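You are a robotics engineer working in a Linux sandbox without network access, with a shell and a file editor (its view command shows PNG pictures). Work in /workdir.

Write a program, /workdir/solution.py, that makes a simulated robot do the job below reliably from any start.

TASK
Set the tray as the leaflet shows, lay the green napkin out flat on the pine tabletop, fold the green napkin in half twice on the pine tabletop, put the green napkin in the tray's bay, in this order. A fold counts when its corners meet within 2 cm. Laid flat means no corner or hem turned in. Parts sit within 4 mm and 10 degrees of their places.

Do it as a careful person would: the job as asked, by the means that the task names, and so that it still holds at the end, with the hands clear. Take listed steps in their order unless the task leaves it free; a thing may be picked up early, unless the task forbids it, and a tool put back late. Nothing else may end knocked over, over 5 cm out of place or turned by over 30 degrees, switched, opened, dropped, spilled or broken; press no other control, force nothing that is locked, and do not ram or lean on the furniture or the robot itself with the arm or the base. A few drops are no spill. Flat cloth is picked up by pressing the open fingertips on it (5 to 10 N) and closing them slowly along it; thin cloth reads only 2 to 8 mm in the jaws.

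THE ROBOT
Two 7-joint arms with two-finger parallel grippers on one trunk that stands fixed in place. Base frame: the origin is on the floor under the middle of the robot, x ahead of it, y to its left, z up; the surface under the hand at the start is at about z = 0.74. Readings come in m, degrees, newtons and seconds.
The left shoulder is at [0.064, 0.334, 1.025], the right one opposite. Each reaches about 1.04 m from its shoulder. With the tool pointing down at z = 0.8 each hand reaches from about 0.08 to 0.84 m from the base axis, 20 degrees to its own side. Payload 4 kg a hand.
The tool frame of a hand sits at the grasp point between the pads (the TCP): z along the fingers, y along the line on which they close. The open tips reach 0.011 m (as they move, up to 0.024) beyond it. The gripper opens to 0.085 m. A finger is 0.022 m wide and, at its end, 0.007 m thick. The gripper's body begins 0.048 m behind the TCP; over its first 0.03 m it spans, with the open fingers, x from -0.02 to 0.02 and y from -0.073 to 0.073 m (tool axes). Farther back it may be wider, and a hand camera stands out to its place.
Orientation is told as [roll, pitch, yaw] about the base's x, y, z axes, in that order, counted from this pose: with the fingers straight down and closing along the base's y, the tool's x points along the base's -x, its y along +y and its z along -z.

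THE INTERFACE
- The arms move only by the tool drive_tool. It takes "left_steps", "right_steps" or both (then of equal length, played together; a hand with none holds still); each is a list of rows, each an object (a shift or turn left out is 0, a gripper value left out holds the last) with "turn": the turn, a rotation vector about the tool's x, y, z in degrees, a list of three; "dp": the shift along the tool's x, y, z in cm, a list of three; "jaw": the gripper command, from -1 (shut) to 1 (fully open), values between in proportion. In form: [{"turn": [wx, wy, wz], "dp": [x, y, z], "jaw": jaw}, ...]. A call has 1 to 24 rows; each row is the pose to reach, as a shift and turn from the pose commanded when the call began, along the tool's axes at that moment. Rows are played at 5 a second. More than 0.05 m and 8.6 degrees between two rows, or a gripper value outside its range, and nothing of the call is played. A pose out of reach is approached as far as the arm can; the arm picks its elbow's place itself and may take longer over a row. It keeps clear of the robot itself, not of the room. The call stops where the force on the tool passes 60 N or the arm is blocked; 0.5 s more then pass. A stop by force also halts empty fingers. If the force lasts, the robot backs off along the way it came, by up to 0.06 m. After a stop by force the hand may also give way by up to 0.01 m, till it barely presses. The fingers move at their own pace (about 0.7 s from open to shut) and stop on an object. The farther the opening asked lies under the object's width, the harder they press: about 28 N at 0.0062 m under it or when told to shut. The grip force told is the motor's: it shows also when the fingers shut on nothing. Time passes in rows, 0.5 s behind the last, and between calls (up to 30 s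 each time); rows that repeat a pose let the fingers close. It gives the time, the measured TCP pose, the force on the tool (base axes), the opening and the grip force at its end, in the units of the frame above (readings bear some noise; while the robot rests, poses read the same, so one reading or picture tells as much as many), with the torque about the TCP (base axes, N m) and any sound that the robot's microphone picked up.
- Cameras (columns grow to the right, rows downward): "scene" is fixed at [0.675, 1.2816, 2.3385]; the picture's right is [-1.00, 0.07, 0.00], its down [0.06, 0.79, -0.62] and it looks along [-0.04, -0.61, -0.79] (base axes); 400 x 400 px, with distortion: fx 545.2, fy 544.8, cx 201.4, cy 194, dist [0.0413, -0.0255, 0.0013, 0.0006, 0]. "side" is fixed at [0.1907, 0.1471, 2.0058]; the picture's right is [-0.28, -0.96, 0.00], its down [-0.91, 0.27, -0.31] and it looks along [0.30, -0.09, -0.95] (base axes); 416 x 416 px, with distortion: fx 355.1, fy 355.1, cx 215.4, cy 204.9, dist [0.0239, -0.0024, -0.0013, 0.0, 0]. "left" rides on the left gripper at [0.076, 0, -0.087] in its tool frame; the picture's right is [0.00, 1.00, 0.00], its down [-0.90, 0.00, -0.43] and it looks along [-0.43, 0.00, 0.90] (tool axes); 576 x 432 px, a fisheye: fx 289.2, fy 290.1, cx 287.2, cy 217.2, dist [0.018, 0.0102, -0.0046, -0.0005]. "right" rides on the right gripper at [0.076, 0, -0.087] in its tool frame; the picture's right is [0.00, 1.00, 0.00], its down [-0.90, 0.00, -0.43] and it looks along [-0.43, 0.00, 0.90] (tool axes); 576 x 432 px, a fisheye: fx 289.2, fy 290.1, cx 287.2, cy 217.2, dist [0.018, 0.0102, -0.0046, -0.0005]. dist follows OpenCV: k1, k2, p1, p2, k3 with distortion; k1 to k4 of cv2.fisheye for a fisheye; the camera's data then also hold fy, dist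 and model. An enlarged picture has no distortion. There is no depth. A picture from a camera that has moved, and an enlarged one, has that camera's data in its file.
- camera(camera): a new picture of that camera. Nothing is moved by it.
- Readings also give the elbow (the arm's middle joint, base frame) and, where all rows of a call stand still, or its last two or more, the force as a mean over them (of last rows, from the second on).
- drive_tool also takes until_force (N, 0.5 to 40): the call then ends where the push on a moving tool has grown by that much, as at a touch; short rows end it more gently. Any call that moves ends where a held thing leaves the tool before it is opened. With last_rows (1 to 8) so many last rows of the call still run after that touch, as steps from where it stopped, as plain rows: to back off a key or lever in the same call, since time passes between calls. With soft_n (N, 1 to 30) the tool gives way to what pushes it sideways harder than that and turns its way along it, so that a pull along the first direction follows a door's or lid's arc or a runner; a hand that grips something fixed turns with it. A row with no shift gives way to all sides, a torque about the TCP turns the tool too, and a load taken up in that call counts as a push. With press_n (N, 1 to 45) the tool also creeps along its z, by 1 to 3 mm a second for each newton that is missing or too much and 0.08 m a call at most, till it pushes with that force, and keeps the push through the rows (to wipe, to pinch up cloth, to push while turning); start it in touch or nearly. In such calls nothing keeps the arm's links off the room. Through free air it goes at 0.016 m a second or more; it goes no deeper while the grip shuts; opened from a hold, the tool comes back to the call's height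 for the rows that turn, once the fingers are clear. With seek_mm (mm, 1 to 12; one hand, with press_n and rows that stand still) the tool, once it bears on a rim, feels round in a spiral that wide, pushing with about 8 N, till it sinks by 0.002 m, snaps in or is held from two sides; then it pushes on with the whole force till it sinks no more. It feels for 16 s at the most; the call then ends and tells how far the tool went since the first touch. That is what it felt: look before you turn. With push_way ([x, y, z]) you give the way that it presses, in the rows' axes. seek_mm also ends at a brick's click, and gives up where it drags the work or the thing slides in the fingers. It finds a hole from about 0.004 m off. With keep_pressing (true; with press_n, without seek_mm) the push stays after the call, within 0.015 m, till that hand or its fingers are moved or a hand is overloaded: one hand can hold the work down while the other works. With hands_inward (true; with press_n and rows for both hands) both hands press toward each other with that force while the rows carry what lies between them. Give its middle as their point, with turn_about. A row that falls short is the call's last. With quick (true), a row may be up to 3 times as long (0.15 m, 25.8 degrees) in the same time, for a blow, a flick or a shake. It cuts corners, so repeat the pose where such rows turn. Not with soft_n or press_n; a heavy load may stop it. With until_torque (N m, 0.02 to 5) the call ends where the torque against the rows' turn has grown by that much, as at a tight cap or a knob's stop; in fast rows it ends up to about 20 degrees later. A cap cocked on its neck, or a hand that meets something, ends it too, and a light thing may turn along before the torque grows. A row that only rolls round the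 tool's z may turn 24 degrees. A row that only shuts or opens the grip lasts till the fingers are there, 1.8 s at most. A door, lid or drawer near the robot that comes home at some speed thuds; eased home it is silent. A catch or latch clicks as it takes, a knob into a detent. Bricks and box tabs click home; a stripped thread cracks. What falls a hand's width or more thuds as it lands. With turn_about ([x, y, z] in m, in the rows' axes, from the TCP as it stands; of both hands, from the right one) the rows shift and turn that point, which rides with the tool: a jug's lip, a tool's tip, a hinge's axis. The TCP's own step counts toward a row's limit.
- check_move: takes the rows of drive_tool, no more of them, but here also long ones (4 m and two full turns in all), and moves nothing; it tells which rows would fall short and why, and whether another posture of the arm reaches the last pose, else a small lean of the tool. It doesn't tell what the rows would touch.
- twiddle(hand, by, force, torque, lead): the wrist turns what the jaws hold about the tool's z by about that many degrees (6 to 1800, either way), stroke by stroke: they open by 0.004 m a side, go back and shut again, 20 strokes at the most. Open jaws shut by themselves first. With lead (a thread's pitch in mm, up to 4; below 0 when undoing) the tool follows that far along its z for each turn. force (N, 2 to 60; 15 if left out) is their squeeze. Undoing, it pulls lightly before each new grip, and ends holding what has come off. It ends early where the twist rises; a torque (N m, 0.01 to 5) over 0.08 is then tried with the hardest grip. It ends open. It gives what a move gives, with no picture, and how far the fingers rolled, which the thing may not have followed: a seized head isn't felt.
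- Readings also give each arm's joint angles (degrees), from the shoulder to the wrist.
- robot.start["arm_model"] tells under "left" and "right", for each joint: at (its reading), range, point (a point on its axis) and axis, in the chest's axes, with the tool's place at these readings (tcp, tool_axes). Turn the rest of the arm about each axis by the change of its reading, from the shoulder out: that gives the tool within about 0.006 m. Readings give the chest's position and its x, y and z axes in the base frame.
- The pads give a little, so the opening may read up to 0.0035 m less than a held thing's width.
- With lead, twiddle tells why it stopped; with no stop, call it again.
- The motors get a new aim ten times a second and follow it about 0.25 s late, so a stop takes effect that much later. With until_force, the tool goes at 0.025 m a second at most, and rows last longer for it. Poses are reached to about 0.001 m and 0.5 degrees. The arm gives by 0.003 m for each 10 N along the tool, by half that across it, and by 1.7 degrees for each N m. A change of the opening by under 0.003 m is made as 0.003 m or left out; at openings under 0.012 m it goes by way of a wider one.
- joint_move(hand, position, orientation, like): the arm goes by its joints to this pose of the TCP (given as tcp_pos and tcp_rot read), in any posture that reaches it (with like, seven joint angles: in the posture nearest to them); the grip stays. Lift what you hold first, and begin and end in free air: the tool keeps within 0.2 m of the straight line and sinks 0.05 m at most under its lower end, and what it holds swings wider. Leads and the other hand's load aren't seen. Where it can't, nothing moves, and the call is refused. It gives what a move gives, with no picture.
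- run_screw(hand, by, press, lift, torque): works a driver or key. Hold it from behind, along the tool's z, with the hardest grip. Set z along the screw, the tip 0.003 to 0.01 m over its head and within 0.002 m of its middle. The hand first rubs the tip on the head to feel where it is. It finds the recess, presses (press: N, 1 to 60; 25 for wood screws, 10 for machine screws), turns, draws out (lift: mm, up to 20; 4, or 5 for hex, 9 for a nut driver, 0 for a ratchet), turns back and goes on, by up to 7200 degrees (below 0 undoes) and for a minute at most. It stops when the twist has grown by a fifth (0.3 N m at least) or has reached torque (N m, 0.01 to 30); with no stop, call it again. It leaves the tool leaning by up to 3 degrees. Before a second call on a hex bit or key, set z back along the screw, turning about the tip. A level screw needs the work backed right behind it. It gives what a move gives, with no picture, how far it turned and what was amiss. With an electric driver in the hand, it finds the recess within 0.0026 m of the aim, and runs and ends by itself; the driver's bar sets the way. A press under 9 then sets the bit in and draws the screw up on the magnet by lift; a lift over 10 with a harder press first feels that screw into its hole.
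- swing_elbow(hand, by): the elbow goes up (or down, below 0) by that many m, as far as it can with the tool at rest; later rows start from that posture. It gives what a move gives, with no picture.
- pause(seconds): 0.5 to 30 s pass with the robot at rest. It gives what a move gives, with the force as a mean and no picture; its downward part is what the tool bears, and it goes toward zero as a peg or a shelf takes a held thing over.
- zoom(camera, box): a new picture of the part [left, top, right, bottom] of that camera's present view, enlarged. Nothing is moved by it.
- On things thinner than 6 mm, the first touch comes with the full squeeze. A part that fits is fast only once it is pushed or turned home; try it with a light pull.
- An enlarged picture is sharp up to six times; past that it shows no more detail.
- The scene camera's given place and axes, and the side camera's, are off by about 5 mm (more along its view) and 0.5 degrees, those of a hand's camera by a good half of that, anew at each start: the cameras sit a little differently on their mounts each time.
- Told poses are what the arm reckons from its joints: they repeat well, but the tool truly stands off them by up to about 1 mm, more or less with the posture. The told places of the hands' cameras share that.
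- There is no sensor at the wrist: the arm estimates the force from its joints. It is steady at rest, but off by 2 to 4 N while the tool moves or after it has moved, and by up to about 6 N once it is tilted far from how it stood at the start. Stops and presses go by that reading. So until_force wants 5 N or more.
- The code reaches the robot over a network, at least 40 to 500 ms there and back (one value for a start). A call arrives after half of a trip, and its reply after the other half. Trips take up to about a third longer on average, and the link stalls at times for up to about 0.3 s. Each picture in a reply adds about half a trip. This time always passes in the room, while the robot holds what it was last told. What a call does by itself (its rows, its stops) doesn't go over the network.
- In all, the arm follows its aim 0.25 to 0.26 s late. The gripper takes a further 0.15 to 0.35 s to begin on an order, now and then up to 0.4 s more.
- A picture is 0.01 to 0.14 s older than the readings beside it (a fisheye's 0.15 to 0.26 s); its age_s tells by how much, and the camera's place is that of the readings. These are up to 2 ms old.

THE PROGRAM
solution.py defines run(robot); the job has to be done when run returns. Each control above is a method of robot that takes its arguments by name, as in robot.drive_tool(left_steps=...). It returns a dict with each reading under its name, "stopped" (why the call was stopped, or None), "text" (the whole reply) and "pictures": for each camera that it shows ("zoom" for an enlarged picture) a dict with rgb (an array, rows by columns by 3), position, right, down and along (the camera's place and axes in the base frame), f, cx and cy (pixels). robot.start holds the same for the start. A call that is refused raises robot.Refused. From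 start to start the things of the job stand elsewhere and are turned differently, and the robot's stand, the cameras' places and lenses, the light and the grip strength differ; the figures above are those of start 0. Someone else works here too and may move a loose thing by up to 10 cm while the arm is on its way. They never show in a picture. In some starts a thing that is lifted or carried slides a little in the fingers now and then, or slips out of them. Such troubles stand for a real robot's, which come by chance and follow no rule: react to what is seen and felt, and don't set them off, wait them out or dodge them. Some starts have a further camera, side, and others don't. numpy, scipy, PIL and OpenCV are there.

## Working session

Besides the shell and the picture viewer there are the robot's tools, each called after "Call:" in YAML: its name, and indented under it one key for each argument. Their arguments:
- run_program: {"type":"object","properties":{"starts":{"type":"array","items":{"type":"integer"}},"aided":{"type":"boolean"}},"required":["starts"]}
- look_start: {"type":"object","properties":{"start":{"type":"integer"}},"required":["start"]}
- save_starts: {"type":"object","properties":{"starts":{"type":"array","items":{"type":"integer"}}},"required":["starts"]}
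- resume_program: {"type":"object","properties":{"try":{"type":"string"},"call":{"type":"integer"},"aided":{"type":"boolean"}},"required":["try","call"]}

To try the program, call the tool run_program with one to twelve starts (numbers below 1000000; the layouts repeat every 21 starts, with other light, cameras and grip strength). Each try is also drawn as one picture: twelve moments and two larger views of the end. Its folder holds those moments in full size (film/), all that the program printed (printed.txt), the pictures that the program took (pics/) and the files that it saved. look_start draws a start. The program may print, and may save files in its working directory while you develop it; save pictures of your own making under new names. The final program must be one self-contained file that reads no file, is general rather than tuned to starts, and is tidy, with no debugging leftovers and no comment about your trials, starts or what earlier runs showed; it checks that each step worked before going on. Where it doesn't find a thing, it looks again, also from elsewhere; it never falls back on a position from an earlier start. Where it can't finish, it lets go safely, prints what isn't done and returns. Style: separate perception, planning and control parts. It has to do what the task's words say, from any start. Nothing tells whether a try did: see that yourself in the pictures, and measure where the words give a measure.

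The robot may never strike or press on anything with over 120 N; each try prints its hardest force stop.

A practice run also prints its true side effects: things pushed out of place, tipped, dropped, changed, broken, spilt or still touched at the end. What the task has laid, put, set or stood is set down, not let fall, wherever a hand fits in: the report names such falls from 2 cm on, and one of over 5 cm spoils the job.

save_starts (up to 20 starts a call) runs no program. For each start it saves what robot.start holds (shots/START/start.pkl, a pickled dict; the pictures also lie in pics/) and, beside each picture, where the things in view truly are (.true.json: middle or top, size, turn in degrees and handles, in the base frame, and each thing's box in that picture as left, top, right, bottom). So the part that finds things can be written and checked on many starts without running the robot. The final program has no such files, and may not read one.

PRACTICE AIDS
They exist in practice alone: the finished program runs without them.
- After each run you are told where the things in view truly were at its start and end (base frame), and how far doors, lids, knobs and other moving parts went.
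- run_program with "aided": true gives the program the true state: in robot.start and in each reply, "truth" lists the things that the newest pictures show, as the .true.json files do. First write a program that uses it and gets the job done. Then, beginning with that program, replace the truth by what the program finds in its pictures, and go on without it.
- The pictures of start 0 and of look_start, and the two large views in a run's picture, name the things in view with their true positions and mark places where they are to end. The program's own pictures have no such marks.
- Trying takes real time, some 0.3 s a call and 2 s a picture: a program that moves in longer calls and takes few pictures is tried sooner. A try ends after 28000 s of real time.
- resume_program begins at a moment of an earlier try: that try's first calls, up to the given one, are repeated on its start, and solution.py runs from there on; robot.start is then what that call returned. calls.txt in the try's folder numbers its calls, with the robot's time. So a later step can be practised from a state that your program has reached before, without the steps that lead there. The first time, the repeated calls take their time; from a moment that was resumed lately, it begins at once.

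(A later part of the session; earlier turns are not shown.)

```bash
cd /workdir && cat dev/lib.py dev/dbg.py dev/v.py dev/x1.py dev/t8.py dev/t9.py dev/truth.py
```

```text
import glob,json,pickle,sys,os
sys.path.insert(0,'/workdir/dev')
for _f in sorted(glob.glob('/workdir/src/[pq]*.py')): exec(compile(open(_f).read(),_f,'exec'))
from mont import mont
np.set_printoptions(precision=4, suppress=True, linewidth=200, legacy='1.25')
def loadpic(f):
    d=json.load(open(f[:-4]+'.json')); d['rgb']=cv2.imread(f)[:,:,::-1].copy(); return d
def mm(a,k=0): return np.round(np.array(a)*1000,k).tolist() if k else np.round(np.array(a)*1000).astype(int).tolist()
def bgr(im): return np.clip(im[...,::-1],0,255).astype(np.uint8).copy()
def show(ims,cols,labels=None): mont(ims,'/workdir/dev/a.png',cols,labels=labels)
def recs(d):
    out=[]
    with open('/workdir/runs/'+d+'/rec.pk','rb') as f:
        while True:
            try: r=pickle.load(f)
            except Exception: break
            r['pic']['rgb']=cv2.imdecode(r['pic']['rgb'],1); out.append(r)
    return out
def rs(im,w): return cv2.resize(im,None,fx=w/im.shape[1],fy=w/im.shape[1],interpolation=cv2.INTER_AREA if w<im.shape[1] else cv2.INTER_CUBIC)
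def pic(r,cams):
    p=Picture(r['pic'],cams[r['cam']],np.array(r['st'][r['cam']+'_tcp_pos']),r['st'][r['cam']+'_finger_gap']); p.rgb=r['pic']['rgb']; return p
def newcams(): return {h:Camera(np.zeros(6)) for h in HANDS}
def draw(p,contours=(),reach=0.002,k=1,mask=True):
    im=bgr(p.rgb)
    if mask: im[p.clear==0]=im[p.clear==0]*[1,1,0.6]+[40,0,0]
    im=cv2.resize(im,None,fx=k,fy=k,interpolation=cv2.INTER_CUBIC)
    for c in contours:
        o,f,s=c.trace(reach)
        for u,oo,ff,ss in zip(p.project(c.points),o,f,s):
            if ss: cv2.circle(im,tuple(np.round(((u+.5)*k-.5)*8).astype(int).tolist()),8,(0,255,0) if ff>.25 and abs(oo)<.0008 else (0,0,255),-1,cv2.LINE_AA,3)
    return im
def ttray(r):
    for o in r['truth']:
        if o['name']=="tray's bay": return Frame(o['top'][0]+.061,o['top'][1],0)
KINDS={k.name:k for k in (CUP,CANDLE,CARD,WHITE_PUMPKIN,ORANGE_PUMPKIN,SALT,PEPPER)}
ABB={k.name.split()[-2][:4]+k.name.split()[-1][:3]:k for k in KINDS.values()}
def calib(R):
    C=newcams(); ps=[pic(r,C) for r in R[:6]]; g,sup=fit_tray(ps,ttray(R[0]),0.008,C['right']); ps=[pic(r,C) for r in R[:6]+[r for r in R if r['tag'].startswith('aim')][:1]]; g,sup=fit_tray(ps,g,0.003,C['right']); return C,g
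def truth_part(r,kind,near=None):
    os_=[o for o in r['truth'] if o['name']==kind.name]
    if not os_: return None
    if near is None:
        d=r['pic']; A=np.c_[d['right'],d['down'],d['along']]
        def off(o): l=(np.array(o['centre'])-d['position'])@A; return norm(l[:2]/l[2]*d['f']+[d['cx']-288,d['cy']-288])+1000*l[2]
        o=min(os_,key=off)
    else: o=min(os_,key=lambda o:norm(np.array(o['centre'][:2])-near[:2]))
    return Part(kind,np.r_[o['centre'][:2],o['foot_top_z'][0]],yaw_axes(o['yaw']+90),o['tilt'])
STARTS=(0,2,5,8,11,12,13,16)
import pickle, os, re, traceback
np.set_printoptions(precision=4, suppress=True, linewidth=200, legacy='1.25')
LOG = open('log.txt', 'a')
def log(*a): print(*a, file=LOG, flush=True)
def mm(a, k=0): return np.round(np.array(a)*1000, k).tolist() if k else np.round(np.array(a)*1000).astype(int).tolist()
def startno():
    m = re.search(r'start(\d+)', os.getcwd()); return int(m.group(1)) if m else -1
class Spy:
    """records every picture with the truth"""
    def __init__(s, robot): s.r = robot; s.tag = ''; s.truth = robot.start.get('truth', []); s.start = robot.start; s.Refused = robot.Refused; s.last = robot.start; s.f = open('rec.pk', 'wb'); s.n = 0
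    def __getattr__(s, name):
        def call(**kw):
            r = getattr(s.r, name)(**kw); s.n += 1
            if name in ('camera', 'zoom'):
                s.truth = r.get('truth', []); pic = dict(next(iter(r['pictures'].values()))); pic['rgb'] = cv2.imencode('.png', pic['rgb'])[1]
                pickle.dump(dict(tag=s.tag, cam=kw['camera'], pic=pic, truth=s.truth, n=s.n, st={k: v for k, v in s.last.items() if k not in ('pictures', 'truth')}), s.f); s.f.flush()
            else:
                s.last = r
                if r.get('stopped') and not kw.get('until_force'): log('  stop', s.n, s.tag, r['stopped'][:110])
            return r
        return call
    def things(s, name): return [o for o in s.truth if o['name'] == name]
import sys; sys.path.insert(0,'/workdir/dev')
from lib import *
# v.py runs(comma globs) tagprefixes(comma) cols size
ims=[];lab=[]
for d in sum([sorted(glob.glob('/workdir/runs/'+g)) for g in sys.argv[1].split(',')],[]):
    d=os.path.basename(d)
    for i,r in enumerate(recs(d)):
        if any((t.isdigit() and int(t)==i) or (not t.isdigit() and r['tag'].startswith(t)) for t in sys.argv[2].split(',')):
            ims.append(rs(bgr(r['pic']['rgb']),int(sys.argv[4]))); lab.append(d.split('start')[-1]+' %d '%i+r['tag'])
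show(ims,int(sys.argv[3]),lab)
def tpart(spy, kind, near):
    os_ = spy.things(kind.name)
    if not os_: return None
    o = min(os_, key=lambda o: norm(np.array(o['centre'][:2])-near[:2]))
    p = Part(kind, np.r_[o['centre'][:2], o['foot_top_z'][0]], wrap(o['yaw']+90)); return p, o
def ring(p, r, z0, z1): return np.array([p*[1, 1, 0]+unit(a)*r+z*UP for a in (0, 90, 180, 270) for z in (z0, z1)])
def main(spy):
    A = Arms(spy); R = 'right'; T0 = spy.start['truth']
    bay = [o for o in T0 if o['name'] == "tray's bay"][0]['top']; tray = Frame(bay[0]+0.061, bay[1], 0)
    A.reseat('left', pose([0.47, 0.36, 1.03])); A.reseat(R, pose([0.45, -0.25, 1.15], 0, (-15, 0)))
    spy.tag = 'over'; A.look(R); leaf = (spy.things('tray leaflet') or [dict(centre=[tray.x+0.3, tray.y+0.13])])[0]['centre']; log(startno(), 'leaf', mm(tray.local(leaf)), len(spy.things('tray leaflet')))
    extra = spy.truth
    for x in (-0.08, 0.18):
        A.move({R: view_pose(R, tray.point([[x+a, -0.26+b] for a in (-0.13, 0.13) for b in (-0.15, 0.15)], 0.76), 0.34, 0)}, hold=1); spy.tag = 'parts'; A.look(R)
    block = tray.point([[a, b] for a in (0.04, 0.19) for b in (-0.125, 0.125)], TRAY_TOP); whole = tray.point([[a, b] for a in (-0.23, 0.19) for b in (-0.125, 0.125)], TRAY_TOP)
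    for pts, h, head in ((whole, 0.34, -70), (block, 0.19, 0), (block, 0.24, 95)):
        q = view_pose(R, pts, h, head); A.move({R: q}, hold=1); spy.tag = 'cal'; A.zoom(R, pts)
    A.move({R: pose([0.45, -0.35, 1.05])})
    for pts, h, head in ((whole, 0.32, -100), (block, 0.24, 20)):
        q = view_pose('left', pts, h, head); A.move({'left': q}, hold=1); spy.tag = 'call'; A.zoom('left', pts)
    A.move({'left': pose([0.45, 0.40, 1.05])})
    parts = []; T0 = T0+[o for o in extra if not any(o['name'] == p['name'] and norm(np.array(o.get('centre', [0]*3))-p.get('centre', [0]*3)) < 0.02 for p in T0)]
    kinds = {k.name: k for k in (CUP, CANDLE, CARD, WHITE_PUMPKIN, ORANGE_PUMPKIN, SALT, PEPPER)}
    for o in T0:
        if o['name'] in kinds: parts.append(Part(kinds[o['name']], np.r_[o['centre'][:2], o['foot_top_z'][0]], wrap(o['yaw']+90)))
    card = [p for p in parts if p.kind is CARD][0]
    fixed = [Solid(tray, tuple(TRAY_HALF), 0, TRAY_TOP), Solid(Frame(*card.foot[:2], card.yaw), (0.0175, 0.045), 0, 0.756), Solid(Frame(tray.x, tray.y-0.97, 0), (2, 0.5), 0, 2)]
    for k in range(6): fixed.append(Solid(Frame(leaf[0], leaf[1], 0), (0.097-k*0.016, 0.21), 0, TABLE_Z+0.045*(k+1)))
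    jobs = [(CUP, WELLS[0]), (CUP, WELLS[1]), (CANDLE, WELLS[0]), (CANDLE, WELLS[1]), (CARD, SLOT), (WHITE_PUMPKIN, WELLS[2]), (ORANGE_PUMPKIN, WELLS[3]), (SALT, WELLS[4]), (PEPPER, WELLS[5])]
    done = []
    for kind, w in jobs:
        part = min([p for p in parts if p.kind is kind], key=lambda p: p.foot[0]); parts.remove(part); nm = kind.name.split()[-2][:4]+kind.name.split()[-1][:3]
        goal = Part(kind, tray.point(w[:2], 0.760 if kind is CANDLE else 0.756), 0); solids = fixed+[solid_of(p) for p in parts+done]
        pts = ring(part.foot, 0.05, 0.74, 0.80); q = view_pose(R, pts, 0.20, 0, lambda q: clearance(q, hand_points(0.085), solids))
        if abs(A.reading['right_joint angles'][2]) > 45: A.reseat(R, q)
        A.move({R: q}, gap=FULL_GAP, hold=1); spy.tag = 'look '+nm; A.zoom(R, pts)
        for k in range(3):
            p2, o = tpart(spy, kind, part.foot) or (part, None)
            if norm(p2.foot-part.foot) > 0.003: log('MOVED', k, nm, mm(p2.foot-part.foot), o['tilt'])
            elif k: break
            part = p2; g, cost = plan_grasp(part, goal, solids, kind in (CARD, WHITE_PUMPKIN, ORANGE_PUMPKIN))
            if g is None: log('no plan', nm); g, cost = plan_grasp(part, goal, solids, False)
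            q = holding_pose(part, g.heading, g.pitch)
            A.move({R: [shifted(q, 0.11*UP), shifted(q, (kind.height-kind.grip+0.035)*UP)]}, gap=FULL_GAP, hold=1); spy.tag = 'pre '+nm; A.zoom(R, ring(part.foot, 0.045, 0.74, 0.81))
        A.wait([R], 2, open_gap(kind)); A.move({R: q}, step=0.02, hold=1); e0 = mm(A.pose(R)-q, 1)[:3]; A.shut([R]); gap0 = A.gap(R)
        def inhand(tag):
            now = A.pose(R); spy.tag = tag+' '+nm; ax = tool_axes(now); pad = now[:3]+ax[:, 2]*0.011
            A.zoom(R, ring(pad, 0.04, pad[2]-kind.grip-0.02, pad[2]+0.02)); t = tpart(spy, kind, pad)
            if t is None: return None
            c = np.array(t[1]['centre']); want = pad+(t[1]['size'][2]/2-kind.grip)*UP; d = c-want
            return mm([d@unit(now[3]), d@unit(now[3]-90), d[2]]), t[1]['tilt']
        A.shift([R], 0.02*UP, step=0.01); A.shift([R], 0.085*UP, step=0.03); s1 = A.stopped(); h1 = inhand('held')
        q = holding_pose(goal, g.heading+g.turn, g.pitch); above = 0.055 if kind is CANDLE else 0.025
        if not s1: A.move({R: [shifted(q, 0.09*UP), shifted(q, above*UP)]}, hold=1); s1 = A.stopped()
        h2 = inhand('aim')
        if s1 or A.gap(R) < 0.01:
            log('LOST', nm, h1, h2, A.gap(R)); A.move({R: pose(np.r_[A.pose(R)[:2], 1.0], A.pose(R)[3], A.pose(R)[4:])}, gap=FULL_GAP); spy.tag = 'lost'; A.look(R); log([(o['centre'], o['tilt']) for o in spy.things(kind.name)]); continue
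        A.move({R: shifted(q, -0.008*UP)}, step=0.01, until_force=6); z1 = mm(A.pose(R)-q, 1)[:3]; F = A.reading['right_force']; z2 = ''
        if z1[2] > 6:
            ax = tool_axes(A.pose(R)); A.wait([R], 2, press_n=8, seek_mm=4, push_way=(ax.T@-UP).tolist()); z2 = ('seek', mm(A.pose(R)-q, 1)[:3], A.stopped(), A.reading['text'][-200:] if kind is CARD else '')
        A.wait([R], 3, loose_gap(kind)); A.move({R: shifted(q, 0.10*UP)}, step=0.025); spy.tag = 'set '+nm; A.zoom(R, ring(goal.foot, 0.05, 0.75, 0.83))
        t = tpart(spy, kind, goal.foot); done.append(goal)
        log(nm, (g.heading, g.pitch, g.turn), round(cost, 1), 'e', e0, 'gap', gap0, h1, h2, 'z', z1, F[2], z2, '->', t and (mm(t[0].foot-goal.foot), t[0].yaw, t[1]['tilt']))
    q = view_pose(R, block, 0.26, 0); A.move({R: q}, gap=FULL_GAP, hold=1); spy.tag = 'final'; A.zoom(R, np.r_[block, block+0.06*UP])
def run(robot):
    try: main(Spy(robot))
    except Exception: log(traceback.format_exc()[-500:])
import sys,time; sys.path.insert(0,'/workdir/dev')
from lib import *
from collections import defaultdict
D=defaultdict(list); F=defaultdict(list); Y=[]
for s in STARTS:
    R=recs('027_start%d'%s); C,g=calib(R); T=ttray(R[0]); t0=time.time()
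    for r in R:
        st=r['tag'].split()[0]
        if st not in ('parts','look','pre'): continue
        p=pic(r,C)
        if st=='parts': c,half,ks=p.position,0.2,list(KINDS.values())[:-1]
        else:
            k=ABB[r['tag'].split()[1]]; t=truth_part(r,k)
            if t is None: continue
            c,half,ks=t.foot,0.04,list(KINDS.values())[:-1]
        for k in ks:
            names=[k.name]+(['pepper shaker'] if k is SALT else []); tr=[o for o in r['truth'] if o['name'] in names]; hit=set()
            for f in spot_parts(p,k,c,half):
                d=[norm(np.array(o['centre'][:2])-f.foot[:2]) for o in tr]
                if d and min(d)<0.008:
                    o=tr[np.argmin(d)]; hit.add(np.argmin(d)); D[st,k.name].append(f.support)
                    if k.grooves: y,m=pumpkin_turn(p,f); Y.append((st,k.name[5],round(wrap(y-o['yaw']-90)),round(m,2)))
                    if k is SALT: D[st,'bright',o['name']].append(shaker_brightness(p,f))
                else:
                    o=min([o for o in r['truth'] if 'centre' in o],key=lambda o:norm(np.array(o['centre'][:2])-f.foot[:2]))
                    if f.support>0.4: F[st,k.name].append((round(f.support,2),o['name'].split()[-1][:5] if norm(np.array(o['centre'][:2])-f.foot[:2])<.03 else mm(g.local(f.foot))))
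            for i,o in enumerate(tr):
                if i not in hit and abs(np.array(o['centre'][:2])-c[:2]).max()<half*.75 and p.sees(np.array([o['centre']]*2)).all(): print('miss',s,r['tag'],o['name'],mm(np.array(o['centre'])-p.position))
    print(s,time.time()-t0)
for k,v in sorted(D.items()): print(k,len(v),np.percentile(v,[0,10,50,100]).round(2))
for k,v in sorted(F.items()): print('FALSE',k,sorted(v,key=lambda a:-a[0])[:8])
print(sorted(Y))
import sys,time; sys.path.insert(0,'/workdir/dev')
from lib import *
from truth import things
for s in STARTS:
    R=recs('027_start%d'%s); C,g=calib(R); l=find_leaflet(pic(R[2],C),g); print(s,l and mm(g.local([l.x,l.y])),mm(C['right'].mount,1))
jobs=[(CUP,WELLS[0]),(CUP,WELLS[1]),(CANDLE,WELLS[0]),(CANDLE,WELLS[1]),(CARD,SLOT),(WHITE_PUMPKIN,WELLS[2]),(ORANGE_PUMPKIN,WELLS[3]),(SALT,WELLS[4]),(PEPPER,WELLS[5])]
for s in range(21):
    T=things(s); t=[o for o in T if o['name']=='guest tray'][0]['centre']; tray=Frame(t[0],t[1],0); ly=-0.014 if s==13 else -0.035 if s==1 else -0.103 if s==19 else -0.09
    parts=[Part(KINDS[o['name']],np.r_[o['centre'][:2],o['foot_top_z'][0]],yaw_axes(wrap(o['yaw']+90))) for o in T if o['name'] in KINDS]
    card=[p for p in parts if p.kind is CARD][0]
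    fixed=fixtures(tray,Frame(t[0]+.206,t[1]+ly,0),t[1]-.47)+[Solid(Frame(*card.foot[:2],card.yaw),(.0175,.045),0,.756)]; done=[]; out=[]; t0=time.time()
    for kind,w in jobs:
        c=[p for p in parts if p.kind is kind]
        if not c: out.append('-'); continue
        part=min(c,key=lambda p:p.foot[0]); parts.remove(part); goal=Part(kind,tray.point(w[:2],.76 if kind is CANDLE else .756),np.eye(3))
        g,cost=plan_grasp(part,goal,fixed+[solid_of(p) for p in parts+done]); done.append(goal); out.append('NONE' if g is None else '%d/%d/%d:%.0f'%(g.heading-(part.yaw if kind is CARD else 0),g.pitch,g.turn,cost))
    print(s,*out,round(time.time()-t0,1))
import json,glob,numpy as np
def things(i):
    out=[]
    for f in sorted(glob.glob(f'/workdir/shots/{i}/pics/*.true.json')):
        for o in json.load(open(f))['things']:
            c=o.get('centre',o.get('top'))
            if not any(p['name']==o['name'] and np.allclose(p.get('centre',p.get('top')),c,atol=0.003) for p in out): out.append(o)
    return out
```

```bash
cd /workdir && cat dev/b2.py dev/c2.py dev/c3.py dev/m.py
```

```text
import numpy as np, cv2, pickle, os
from scipy.spatial.transform import Rotation as Rot
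np.set_printoptions(precision=4, suppress=True, linewidth=200, legacy='1.25')
DOWN = np.diag([1., -1., -1.])
CAM = np.array([0.076, 0, -0.087])
SH = {'left': np.array([0.064, 0.334, 1.025]), 'right': np.array([0.064, -0.334, 1.025])}
LOG = open('log.txt', 'a')
def log(*a): print(*a, file=LOG, flush=True)
def rpy(r): return Rot.from_euler('xyz', r, degrees=True).as_matrix() @ np.diag([-1., 1., -1.])
def unit(a): return np.array([np.cos(np.radians(a)), np.sin(np.radians(a)), 0])
def ori(a):
    """a = heading of the camera's side, lean of the wrist toward x and y"""
    return (Rot.from_rotvec([-a[2], a[1], 0], degrees=True)*Rot.from_euler('z', a[0], degrees=True)).as_matrix() @ DOWN
def unori(R, near):
    w = -R[:, 2]; h = np.hypot(w[0], w[1]); lean = w[:2]/max(h, 1e-9)*np.degrees(np.arctan2(h, w[2]))
    x = Rot.from_rotvec([lean[1], -lean[0], 0], degrees=True).apply(R[:, 0]); y = np.degrees(np.arctan2(x[1], x[0]))
    return np.r_[near+(y-near+180) % 360-180, lean]
def P(p, head=0, lean=(0, 0)): return np.r_[p, head, lean[:2]].astype(float)
def tipz(gap): return np.interp(gap, [0, 0.02, 0.035, 0.05, 0.07, 0.085], [0.0245, 0.024, 0.0228, 0.0207, 0.016, 0.011])
def tip(p, head, lean=(0, 0), gap=0):
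    q = P(p, head, lean); R = ori(q[3:]); q[:3] -= R[:, 2]*tipz(gap); q[2] += 0.009*abs(R[2, 0])+0.005*abs(R[2, 1]); return q
def reach(h, q): return np.linalg.norm(q[:3]-0.3095*ori(q[3:])[:, 2]-SH[h])
def jawof(gap): return float(np.clip(gap/0.085*2-1, -1, 1))
def dz(z): return np.array([0, 0, z, 0, 0, 0])
class Ctl:
    def __init__(s, robot):
        s.r = robot; s.last = robot.start; s.q = {h: P([0, 0, 0]) for h in SH}
        s.sync('left'); s.sync('right')
    def meas(s, h): return np.r_[s.last[h+'_tcp_pos'], unori(rpy(s.last[h+'_tcp_rot']), s.q[h][3])]
    def sync(s, h): s.q[h] = s.meas(h)
    def home(s, hands=('left', 'right')):
        for h in hands:
            s.last = s.r.joint_move(hand=h, position=[0.47, SH[h][1]*0.9, 1.03], orientation=[0, 0, 180], like=[0, 20, 0, 85, 0, 75, 0])
            s.q[h][3] = 0; s.sync(h)
    def play(s, paths, jaws=None, **kw):
        n = len(next(iter(paths.values()))); s.ok = True
        for a in range(0, n, 24):
            args = {}
            for h, path in paths.items():
                rows = []; R = ori(s.q[h][3:])
                for k, q in enumerate(path[a:a+24]):
                    row = dict(dp=list(100*R.T@(q[:3]-s.q[h][:3])), turn=list(Rot.from_matrix(R.T@ori(q[3:])).as_rotvec(degrees=True)))
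                    if jaws is not None: row['jaw'] = jawof(jaws if np.isscalar(jaws) else jaws[a+k])
                    rows.append(row)
                args[h+'_steps'] = rows
            s.last = s.r.drive_tool(**args, **kw)
            for h, path in paths.items():
                s.q[h] = path[a:a+24][-1].copy(); m = s.meas(h); bad = np.linalg.norm((m-s.q[h])[:3]) > 0.010
                if s.last['stopped'] or kw.get('press_n') or bad:
                    if not kw and 'held thing' not in (s.last['stopped'] or '') and np.linalg.norm((m-s.q[h])[:3]) > 0.015: log('short', h, s.q[h].round(3), m.round(3), round(reach(h, m), 3), (s.last['stopped'] or '')[:160], s.last[h+'_joint angles']); s.ok = False
                    s.sync(h)
                elif a+24 >= n: s.q[h] += 0.5*(m-s.q[h])
            if not s.ok: raise RuntimeError('short')
            if s.last["stopped"]: break
        return s.last
    def path(s, goals, step=0.04, hold=1):
        ways = {h: np.array([s.q[h]]+(list(g) if np.ndim(g) == 2 else [g])) for h, g in goals.items()}
        cost = np.max([np.maximum(np.linalg.norm(np.diff(w[:, :3], axis=0), axis=1)/step, np.linalg.norm(np.diff(w[:, 3:], axis=0), axis=1)/8) for w in ways.values()], axis=0)+1e-6
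        S = np.r_[0, np.cumsum(cost)]; n = int(np.ceil(S[-1]))
        v = np.minimum(1, np.minimum(np.arange(1, n+3), np.arange(n+2, 0, -1))/2) if n > 2 else np.ones(n)
        t = np.r_[np.cumsum(v)/v.sum()*S[-1], [S[-1]]*hold]
        return {h: np.array([np.interp(t, S, w[:, i]) for i in range(6)]).T for h, w in ways.items()}
    def moves(s, goals, gap=None, step=0.04, hold=0, **kw):
        if isinstance(goals, list): goals = {h: [g[h] for g in goals] for h in goals[0]}
        s.play(s.path(goals, step, hold), gap, **kw)
        if 'held thing' in (s.last['stopped'] or '') and all(s.last[h+'_finger_gap'] > 0.02 for h in goals):
            s.play(s.path({h: g[-1] if np.ndim(g) == 2 else g for h, g in goals.items()}, step, hold), gap, **kw)
        return s.last
    def move(s, h, q, **kw): return s.moves({h: q}, **kw)
    def up(s, hands, z, **kw): return s.moves({h: s.q[h]+dz(z) for h in hands}, **kw)
    def state(s, tag=''):
        r = s.last
        log(tag, 't', r['time'], *[f"{h[0]}: z {r[h+'_tcp_pos'][2]} F {r[h+'_force'][2]} gap {r[h+'_finger_gap']}" for h in SH], (r['stopped'] or '')[:50])
    def zoom(s, cam, Pt, half_m):
        if cam in SH:
            R = rpy(s.last[cam+'_tcp_rot']); pos = np.array(s.last[cam+'_tcp_pos']) + R@CAM
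            ax = R @ np.array([[0, 1, 0], [-0.9026, 0, -0.4304], [-0.4304, 0, 0.9026]]).T
        else:
            pic = s.r.start['pictures'][cam] if cam in s.r.start.get('pictures', {}) else None
            if pic is None: s.pic0 = pic = getattr(s, 'pic0', None) or s.r.camera(camera=cam)['pictures'][cam]
            pos = pic['position']; ax = np.c_[pic['right'], pic['down'], pic['along']]
        x, y, z = (np.array(Pt)-pos) @ ax; d = np.linalg.norm([x, y, z])
        if cam in SH:
            k = 289*np.arctan2(np.hypot(x, y), z)/np.hypot(x, y); u, v, f, W, H = 287+k*x, 217+k*y, 289, 576, 432
        else: f = pic['f']; u, v = pic['cx']+f*x/z, pic['cy']+f*y/z; H, W = pic['rgb'].shape[:2]
        hw = min(f*half_m/d, H/2); u = np.clip(u, hw, W-hw); v = np.clip(v, hw, H-hw)
        return s.r.zoom(camera=cam, box=[u-hw, v-hw, u+hw, v+hw])
def thing(r, name):
    for o in r.get('truth', []):
        if o['name'] == name: return o
def startno():
    import re
    m = re.search(r'start(\d+)', os.getcwd()); return int(m.group(1)) if m else -1
def mm(a): return np.round(np.array(a)*1000).astype(int).tolist()
def shot(c, Pt, half, tag, cam='scene'):
    n = thing(c.zoom(cam, Pt, half), 'green napkin'); log(tag, n and (mm(n['own_corners']), n['top_z'], n['lies_open']))
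    return n and np.array(n['own_corners'])
def run(robot):
    import traceback
    try: main(robot)
    except Exception: log(traceback.format_exc()[-90:].strip().split('\n')[-1])
TZ = 0.741
def pair(mid, a, half, z, tilts, gap=0, roll=0, inward=False):
    """a: direction from right hand to left; tilts lean the wrists outward; roll leans both toward direction a+90"""
    m = np.r_[mid[:2], z]; u = unit(a); v = unit(a+90)*roll
    return {'left': tip(m+u*half, a, u*tilts[0]+v, gap), 'right': tip(m-u*half, a if inward else a-180, -u*tilts[1]+v, gap)}
def lifted(G, z): return {h: q+dz(z) for h, q in G.items()}
def touch(c, G, gap): c.moves([lifted(G, 0.05), lifted(G, 0.002)], gap=gap)
def pinch(c, G, gap, press=8, step=0.0032):
    touch(c, G, gap)
    js = [gap]*3+list(np.arange(gap-step, 0.008, -step))+[0]*4
    for k in range(5):
        c.play({h: [c.q[h]]*len(js[:24]) for h in G}, js[:24], press_n=press)
        if c.last['stopped']:
            now = max(c.last[h+'_finger_gap'] for h in G); js = [j for j in js if j < now-0.002] or [0]*3
        else: js = js[24:]
        if not js: break
def gaps(c): return [(c.last[h+'_finger_gap'], c.last[h+'_grasp_force']) for h in SH]
def laypath(f, start, u, H, S, z0, zend):
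    return [f(start+u*S*k, zend+(z0+H-zend)*(1-k**1.25)) for k in np.linspace(0, 1, 9)]
def frame(C):
    good = [i for i in range(4) if abs(C[i][2]-0.741) < 0.004]
    M = np.array([[-1, 1], [-1, -1], [1, -1], [1, 1]])*0.176
    a = (M[good, 0]+1j*M[good, 1]); b = C[good, 0]+1j*C[good, 1]
    r = np.vdot(a-a.mean(), b-b.mean()); r /= abs(r); m = b.mean()-r*a.mean()
    return np.array([m.real, m.imag, 0.741]), np.degrees(np.angle(r))+90
def release(c, G, u, gap=0.03):
    c.moves({h: c.q[h] for h in G}, gap=gap); c.moves({h: [c.q[h]+np.r_[u*0.015+[0, 0, 0.02], 0, 0, 0], c.q[h]+np.r_[u*0.02+[0, 0, 0.12], 0, 0, 0]] for h in G}, step=0.03)
def corners(robot): return np.array(thing(robot.camera(camera='scene'), 'green napkin')['own_corners'])
def spread(C): return mm(max(np.linalg.norm(a-b) for a in C for b in C))
def ang(d): return np.degrees(np.arctan2(d[1], d[0]))
def grab(c, G, g, tag, press=10):
    pinch(c, G, g, press, 0.006); gs = [[x[0] for x in gaps(c)]]
    for j in range(5):
        wide = [h for h in G if c.last[h+'_finger_gap'] > 0.0048]
        if not wide: break
        if j == 0: c.play({h: [c.q[h]]*3 for h in wide}, 0)
        elif j % 2: c.play({h: [c.q[h]+dz(0.006)]*4+[c.q[h]]*3 for h in wide}, [0, 0.018, 0.018, 0, 0, 0, 0])
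        else: c.play({h: [c.q[h]]*6 for h in wide}, [0.024]*2+[0]*4)
        gs.append([x[0] for x in gaps(c)])
    c.up(G, 0.02, step=0.007); gs.append([x[0] for x in gaps(c)]); log(tag, mm(np.array(gs)*10))
def trayc(r):
    o = thing(r, 'guest tray')
    return np.array(o['centre']) if o else np.array(thing(r, "tray's bay").get('top', thing(r, "tray's bay").get('centre')))+[0.061, 0, 0.005]
def rolls(c): return [round(float(np.degrees(np.arcsin(rpy(c.last[h+'_tcp_rot'])[2, 1]))), 1) for h in SH]
def drag(c, G, ways, g=0.06, press=6):
    c.moves([lifted(G, 0.05), lifted(G, 0.002)], gap=g)
    c.play({h: [c.q[h]]*3 for h in G}, press_n=press)
    for E in ways:
        for h in E: E[h][2] = c.q[h][2]
    c.moves(ways, step=0.018, press_n=press); c.up(G, 0.05)
def facepose(h, p, beta=60, tau=52, gap=0):
    s = 1 if h == 'left' else -1; lam = 180-s*beta; a = np.r_[lam-s*90-(360 if s < 0 else 0)*(lam-s*90 > 180), unit(lam)[:2]*tau]
    return np.r_[np.array(p)-ori(a)[:, 2]*tipz(gap), a]
def overpose(h, p, k, beta, tau, te, far):
    """k = 0: as grasped, 1: turned over"""
    s = 1 if h == 'left' else -1
    a = facepose(h, p, beta, tau)[3:]*(1-k)+np.array([s*90, far, s*te])*k
    return np.r_[np.array(p)-ori(a)[:, 2]*tipz(0), a]
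def joints(c): return [np.round(c.last[h+'_joint angles']).astype(int).tolist() for h in SH]
def shut(c, hands):
    for k in range(4):
        c.play({h: [c.q[h]]*(3 if k == 0 else 1) for h in hands}, 0)
        if not c.last['stopped'] and all(c.last[h+'_grasp_force'] > 18 for h in hands): break
def facegrab(c, pts, beta, tau, g=0.04):
    f = lambda back, up, t=tau: {h: facepose(h, pts[h]+[-back, 0, up], beta, t, gap=0.02) for h in pts}
    c.moves([f(-0.10, 0.12, tau*0.8), f(0.02, 0.05), f(0.032, 0)], gap=g, hold=1)
    c.moves(f(0, 0), step=0.012, hold=1)
    shut(c, pts); log('grab', gaps(c))
def facerelease(c, hands, g=0.018):
    c.play({h: [c.q[h]]*4 for h in hands}, g)
    u = {h: -ori(c.q[h][3:])[:, 2] for h in hands}
    c.moves({h: c.q[h]+np.r_[u[h]*0.036, 0, 0, 0] for h in hands}, step=0.012)
    c.moves({h: c.q[h]+[-0.03*(c.q[h][0] > 0.5), 0, 0.08, 0, 0, 0] for h in hands}, hold=1)
def slide(c, p, ways, head=90, g=0.075):
    G = {'left': tip(np.r_[p[:2], TZ+0.002], head, gap=g)}
    c.moves(lifted(G, 0.10), gap=g)
    drag(c, G, [{'left': tip(np.r_[w[:2], TZ], head+a, gap=g)} for w, a in ways], g)

REC = []
def rec(c, cam, tag, Pt=None, half=0.05):
    r = c.r.camera(camera=cam) if Pt is None else c.zoom(cam, Pt, half)
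    pic = r['pictures'][cam if Pt is None else 'zoom']; n = thing(r, 'green napkin')
    REC.append((tag, cam, pic, n and np.array(n['own_corners']), {k: v for k, v in c.last.items() if k not in ('pictures', 'truth')}))
    pickle.dump(REC, open('rec.pkl', 'wb'))
    return np.array(n['own_corners']) if n else corners(c.r)
def view(c, x, y, z, tag, other=None):
    g = {'left': P([x, y, z], 0)}
    if other is not None: g['right'] = other
    c.moves(g, gap=0.085, hold=1); return rec(c, 'left', tag)
def reset(c, h, q):
    d = q[:3]-0.31*ori(q[3:])[:, 2]-SH[h]; az = ang(d); sg = 1 if h == 'right' else -1
    R = ori(q[3:])@np.diag([-1., 1., -1.])
    c.last = c.r.joint_move(hand=h, position=list(q[:3]), orientation=list(Rot.from_matrix(R).as_euler('xyz', degrees=True)), like=[az*sg, 35, 0, 75, 0, 70, (q[3]-az)*sg])
    c.q[h][3] = q[3]; c.sync(h); log('reset', h, round(az), q[3], joints(c))
def fold(c, xe, second, C, held, low, te, far, zrel, beta, spr, tau=50, inb=0.02, g=0.04):
    robot = c.r; O = np.array([xe, 0.33, TZ]); log('edge', mm(C-O))
    if second:
        k0 = C[held].mean(0); pts = {'left': np.array([xe-0.012, k0[1]-inb, 0.740]), 'right': np.array([xe-0.012, k0[1]-0.145, 0.743])}
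    else: pts = {'left': np.array([xe-0.012, C[0][1]-inb, 0.740]), 'right': np.array([xe-0.012, C[1][1]+inb, 0.740])}
    K = {'left': k0} if second else {'left': C[0], 'right': C[1]}
    off = {h: (pts[h]-K[h])*[-1, 1, 0] for h in K}
    facegrab(c, pts, beta, tau, g)
    Z = {'left': 0, 'right': 0}; ym = (pts['left'][1]+pts['right'][1])/2; hs = (pts['left'][1]-pts['right'][1])/2+(0.001 if second else spr)
    def f(x, z, k, d=Z): return {h: overpose(h, np.array([x, ym+(hs if h == 'left' else -hs), z])+d[h], k, beta, tau, te, far) for h in pts}
    c.moves([{h: c.q[h]+[0.002, 0, 0.025, 0, 0, 0] for h in SH}, f(xe+0.0, TZ+0.10, 0.4), f(xe+0.01, TZ+0.19, 0.7), f(xe+0.03, TZ+0.18, 0.85), f(xe+0.07, TZ+0.13, 1), f(xe+0.14, TZ+0.075, 1), f(xe+0.17, TZ+0.045, 1)], step=0.02, hold=1)
    for h in SH: C = rec(c, h, 'near%d' % (1+second))
    log('near', mm(C-O), [c.last[h+'_force'][1] for h in SH])
    now = {h: np.array([xe+0.17, ym+(hs if h == 'left' else -hs), 0]) for h in SH}
    if second:
        e = (C[low].mean(0)+off['left']-now['left'])*[1, 1, 0]-[0.014, -0.005, 0]; d = {'left': e, 'right': e}
    else:
        e = {'left': C[3]+off['left']-now['left'], 'right': C[2]+off['right']-now['right']}
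        dx = (e['left'][0]+e['right'][0])/2-0.013; D = (e['left'][0]-e['right'][0])/2; tw = (D-(e['left'][1]+e['right'][1])/2-0.004)/2
        d = {'left': np.array([dx+0.9*tw-0.001, -tw-0.002, 0]), 'right': np.array([dx-0.9*tw+0.001, -tw-0.002, 0])}
    c.moves(f(xe+0.17, zrel, 1, d), step=0.01, hold=1)
    for h in SH: E = rec(c, h, 'down%d' % (1+second))
    facerelease(c, SH)
    for h in SH: D = rec(c, h, 'free%d' % (1+second))
    pred = {h: now[h]+d[h]-off[h] for h in off}
    if second: log('down', mm(E[held]-pred['left']-[0, 0, zrel]), 'free', mm(D-O), 'shift', mm(D[held]-pred['left'])[0][:2], mm(D[held]-pred['left'])[1][:2], 'low', mm((D-C)[low][:, :2]), 'ERR2', spread(D))
    else: log('down', mm(E[0]-pred['left']-[0, 0, zrel]), mm(E[1]-pred['right']-[0, 0, zrel]), 'shift', mm(D[0]-pred['left'])[:2], mm(D[1]-pred['right'])[:2], 'low', mm((D-C)[low][:, :2]), 'ERR1', mm(D[3]-D[0]), mm(D[2]-D[1]))
    return D
def main(robot):
    c = Ctl(robot); v = startno(); var = v//21
    C = np.array(thing(robot.start, 'green napkin')['own_corners']); t = trayc(robot.start); xe = t[0]-0.215; ov = 0.03
    te = 37; beta = 56 if xe < 0.3 else 50; spr = 0.003
    ov, inb, tau, g = [(0.022, 0.02, 50, 0.04), (0.022, 0.036, 50, 0.05), (0.026, 0.036, 57, 0.055), (0.03, 0.038, 50, 0.065)][var % 4]
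    log('start', v, 'xe', round(xe, 2), ov, inb, tau, g); c.home(); yc = max(0.35 if xe < 0.35 else 0.3, t[1]+0.39); O = np.array([xe, 0.33, TZ])
    t0 = (5, 20 if xe < 0.4 else 33); pr = lambda x, y, a: pair([x, y], a, 0.12, TZ, t0, 0.06)
    park = P([xe+0.14, -0.10, 0.95], -60, (0, -15))
    for k in range(3):
        m, a = frame(C)
        C = view(c, m[0], m[1], 1.10, 'flat%d' % k, park)
        if k and abs(a-90) < 3 and abs(m[1]-yc) < 0.015: break
        G = pr(m[0], m[1], a); c.moves(lifted(G, 0.10), gap=0.06)
        drag(c, G, [pr(max(m[0], xe+0.2), m[1]+np.clip(yc-m[1], -0.02, 0.06), a), pr(xe+0.2, yc, 90)])
        C = corners(robot)
    a = ang(C[0]-C[1]); m = (C[0]+C[1])/2+unit(a-90)*0.13; G = pr(m[0], m[1], a); c.moves(lifted(G, 0.10), gap=0.06)
    drag(c, G, [pr(xe+0.13-ov, yc, 90)])
    c.moves({'left': P([xe+0.06, yc+0.17, 0.90], 45), 'right': P([xe+0.06, yc-0.19, 0.90], -45, (0, -15))}, gap=0.085, hold=1)
    for h in SH: C = rec(c, h, 'edge1')
    C = fold(c, xe, False, C, [0, 1], [3, 2], te, 0, 0.753, beta, spr, tau, inb, g); ov = max(ov, 0.025)
    C = view(c, xe+0.15, yc, 1.0, 'fold1', park)
    A, B = (C[0]+C[3])/2, (C[1]+C[2])/2; a = ang(A-B); m = (A+B)/2-unit(a-90)*0.08; y2 = np.interp(xe, [0.28, 0.43], [0.42, 0.35]); ym = max(y2-0.08, t[1]+0.325)
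    slide(c, m, [(np.array([xe+0.16, ym]), 0), (np.array([xe+0.20, ym]), 30), (np.array([xe+0.21, ym+0.01]), 60), (np.array([xe+0.21, ym+0.025]), 180-a), (np.array([xe+0.2, y2]), 180-a)], a-180)
    C = view(c, xe+0.19, y2, 1.08, 'twist1'); log('twisted', mm(C-O))
    A, B = (C[0]+C[3])/2, (C[1]+C[2])/2; a = ang(B-A); m = A+unit(a)*0.11+unit(a-90)*0.08
    slide(c, m, [(m, -a), (np.array([xe-ov+0.11, m[1]]), -a)], 0)
    C = view(c, xe+0.08, y2+0.03, 0.95, 'edge2')
    reset(c, 'right', park)
    C = fold(c, xe, True, C, [0, 3], [1, 2], te, 0, 0.757, beta, spr, tau, inb, g)
    C = view(c, xe+0.13, y2, 0.98, 'fold2', park)
    o = C.mean(0); m = o+[-0.078, -0.078, 0]; tw = 90
    slide(c, m, [(np.array([xe+0.14, y2]), 0), (np.array([xe+0.14, y2]), tw), (np.array([xe-ov+0.078, y2]), tw)], -tw/2)
    C = view(c, xe+0.08, y2, 0.95, 'edge3'); o = C.mean(0); log('edge3', tw, mm(C-O), spread(C))
    if abs(o[0]-xe+ov) > 0.012: return
    reset(c, 'right', park)
    if tw == 90: pts = {'left': np.array([xe-0.012, o[1]-inb, 0.741]), 'right': np.array([xe-0.012, o[1]-inb-0.10, 0.746])}
    else: pts = {'right': np.array([xe-0.012, o[1]+0.02, 0.741]), 'left': np.array([xe-0.012, o[1]+0.13, 0.746])}
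    bay = t-[0.061, 0, 0]
    facegrab(c, pts, beta, tau, g+0.01); ym = (pts['left'][1]+pts['right'][1])/2
    def f(x, y, z, k=1, far=0): return {h: overpose(h, np.array([x, y+(0.05 if h == 'left' else -0.05), z]), k, beta, tau, 35, far) for h in pts}
    x1 = bay[0]-0.043; x0 = bay[0]+0.075
    c.moves([{h: c.q[h]+[0.002, 0, 0.025, 0, 0, 0] for h in SH}, f(xe+0.04, ym, 0.86, 0.5), f(xe+0.15, ym-0.02, 0.95), f(xe+0.17, bay[1]+0.05, 0.95), f(x0, bay[1], 0.95), f(x0, bay[1], 0.915)], step=0.025, hold=3)
    C = corners(robot); log('hang3', spread(C), gaps(c), joints(c))
    c.moves([f(x0+(x1-x0)*k, bay[1], 0.766+(0.905-0.766)*(1-k**1.25), 1, 0) for k in np.linspace(0, 1, 9)], step=0.016, hold=1)
    facerelease(c, SH, 0.022); c.moves({'right': P([xe+0.12, t[1]-0.15, 1.0], -90), 'left': P([xe+0.12, 0.3, 1.0], 90)}); c.moves({'right': P(np.r_[bay[:2], 1.0], 0, (0, 0))}, gap=0.085)
    C = rec(c, 'right', 'bay'); log('END', mm(C-bay), spread(C), thing(robot.camera(camera='scene'), 'green napkin')['top_z'])
```

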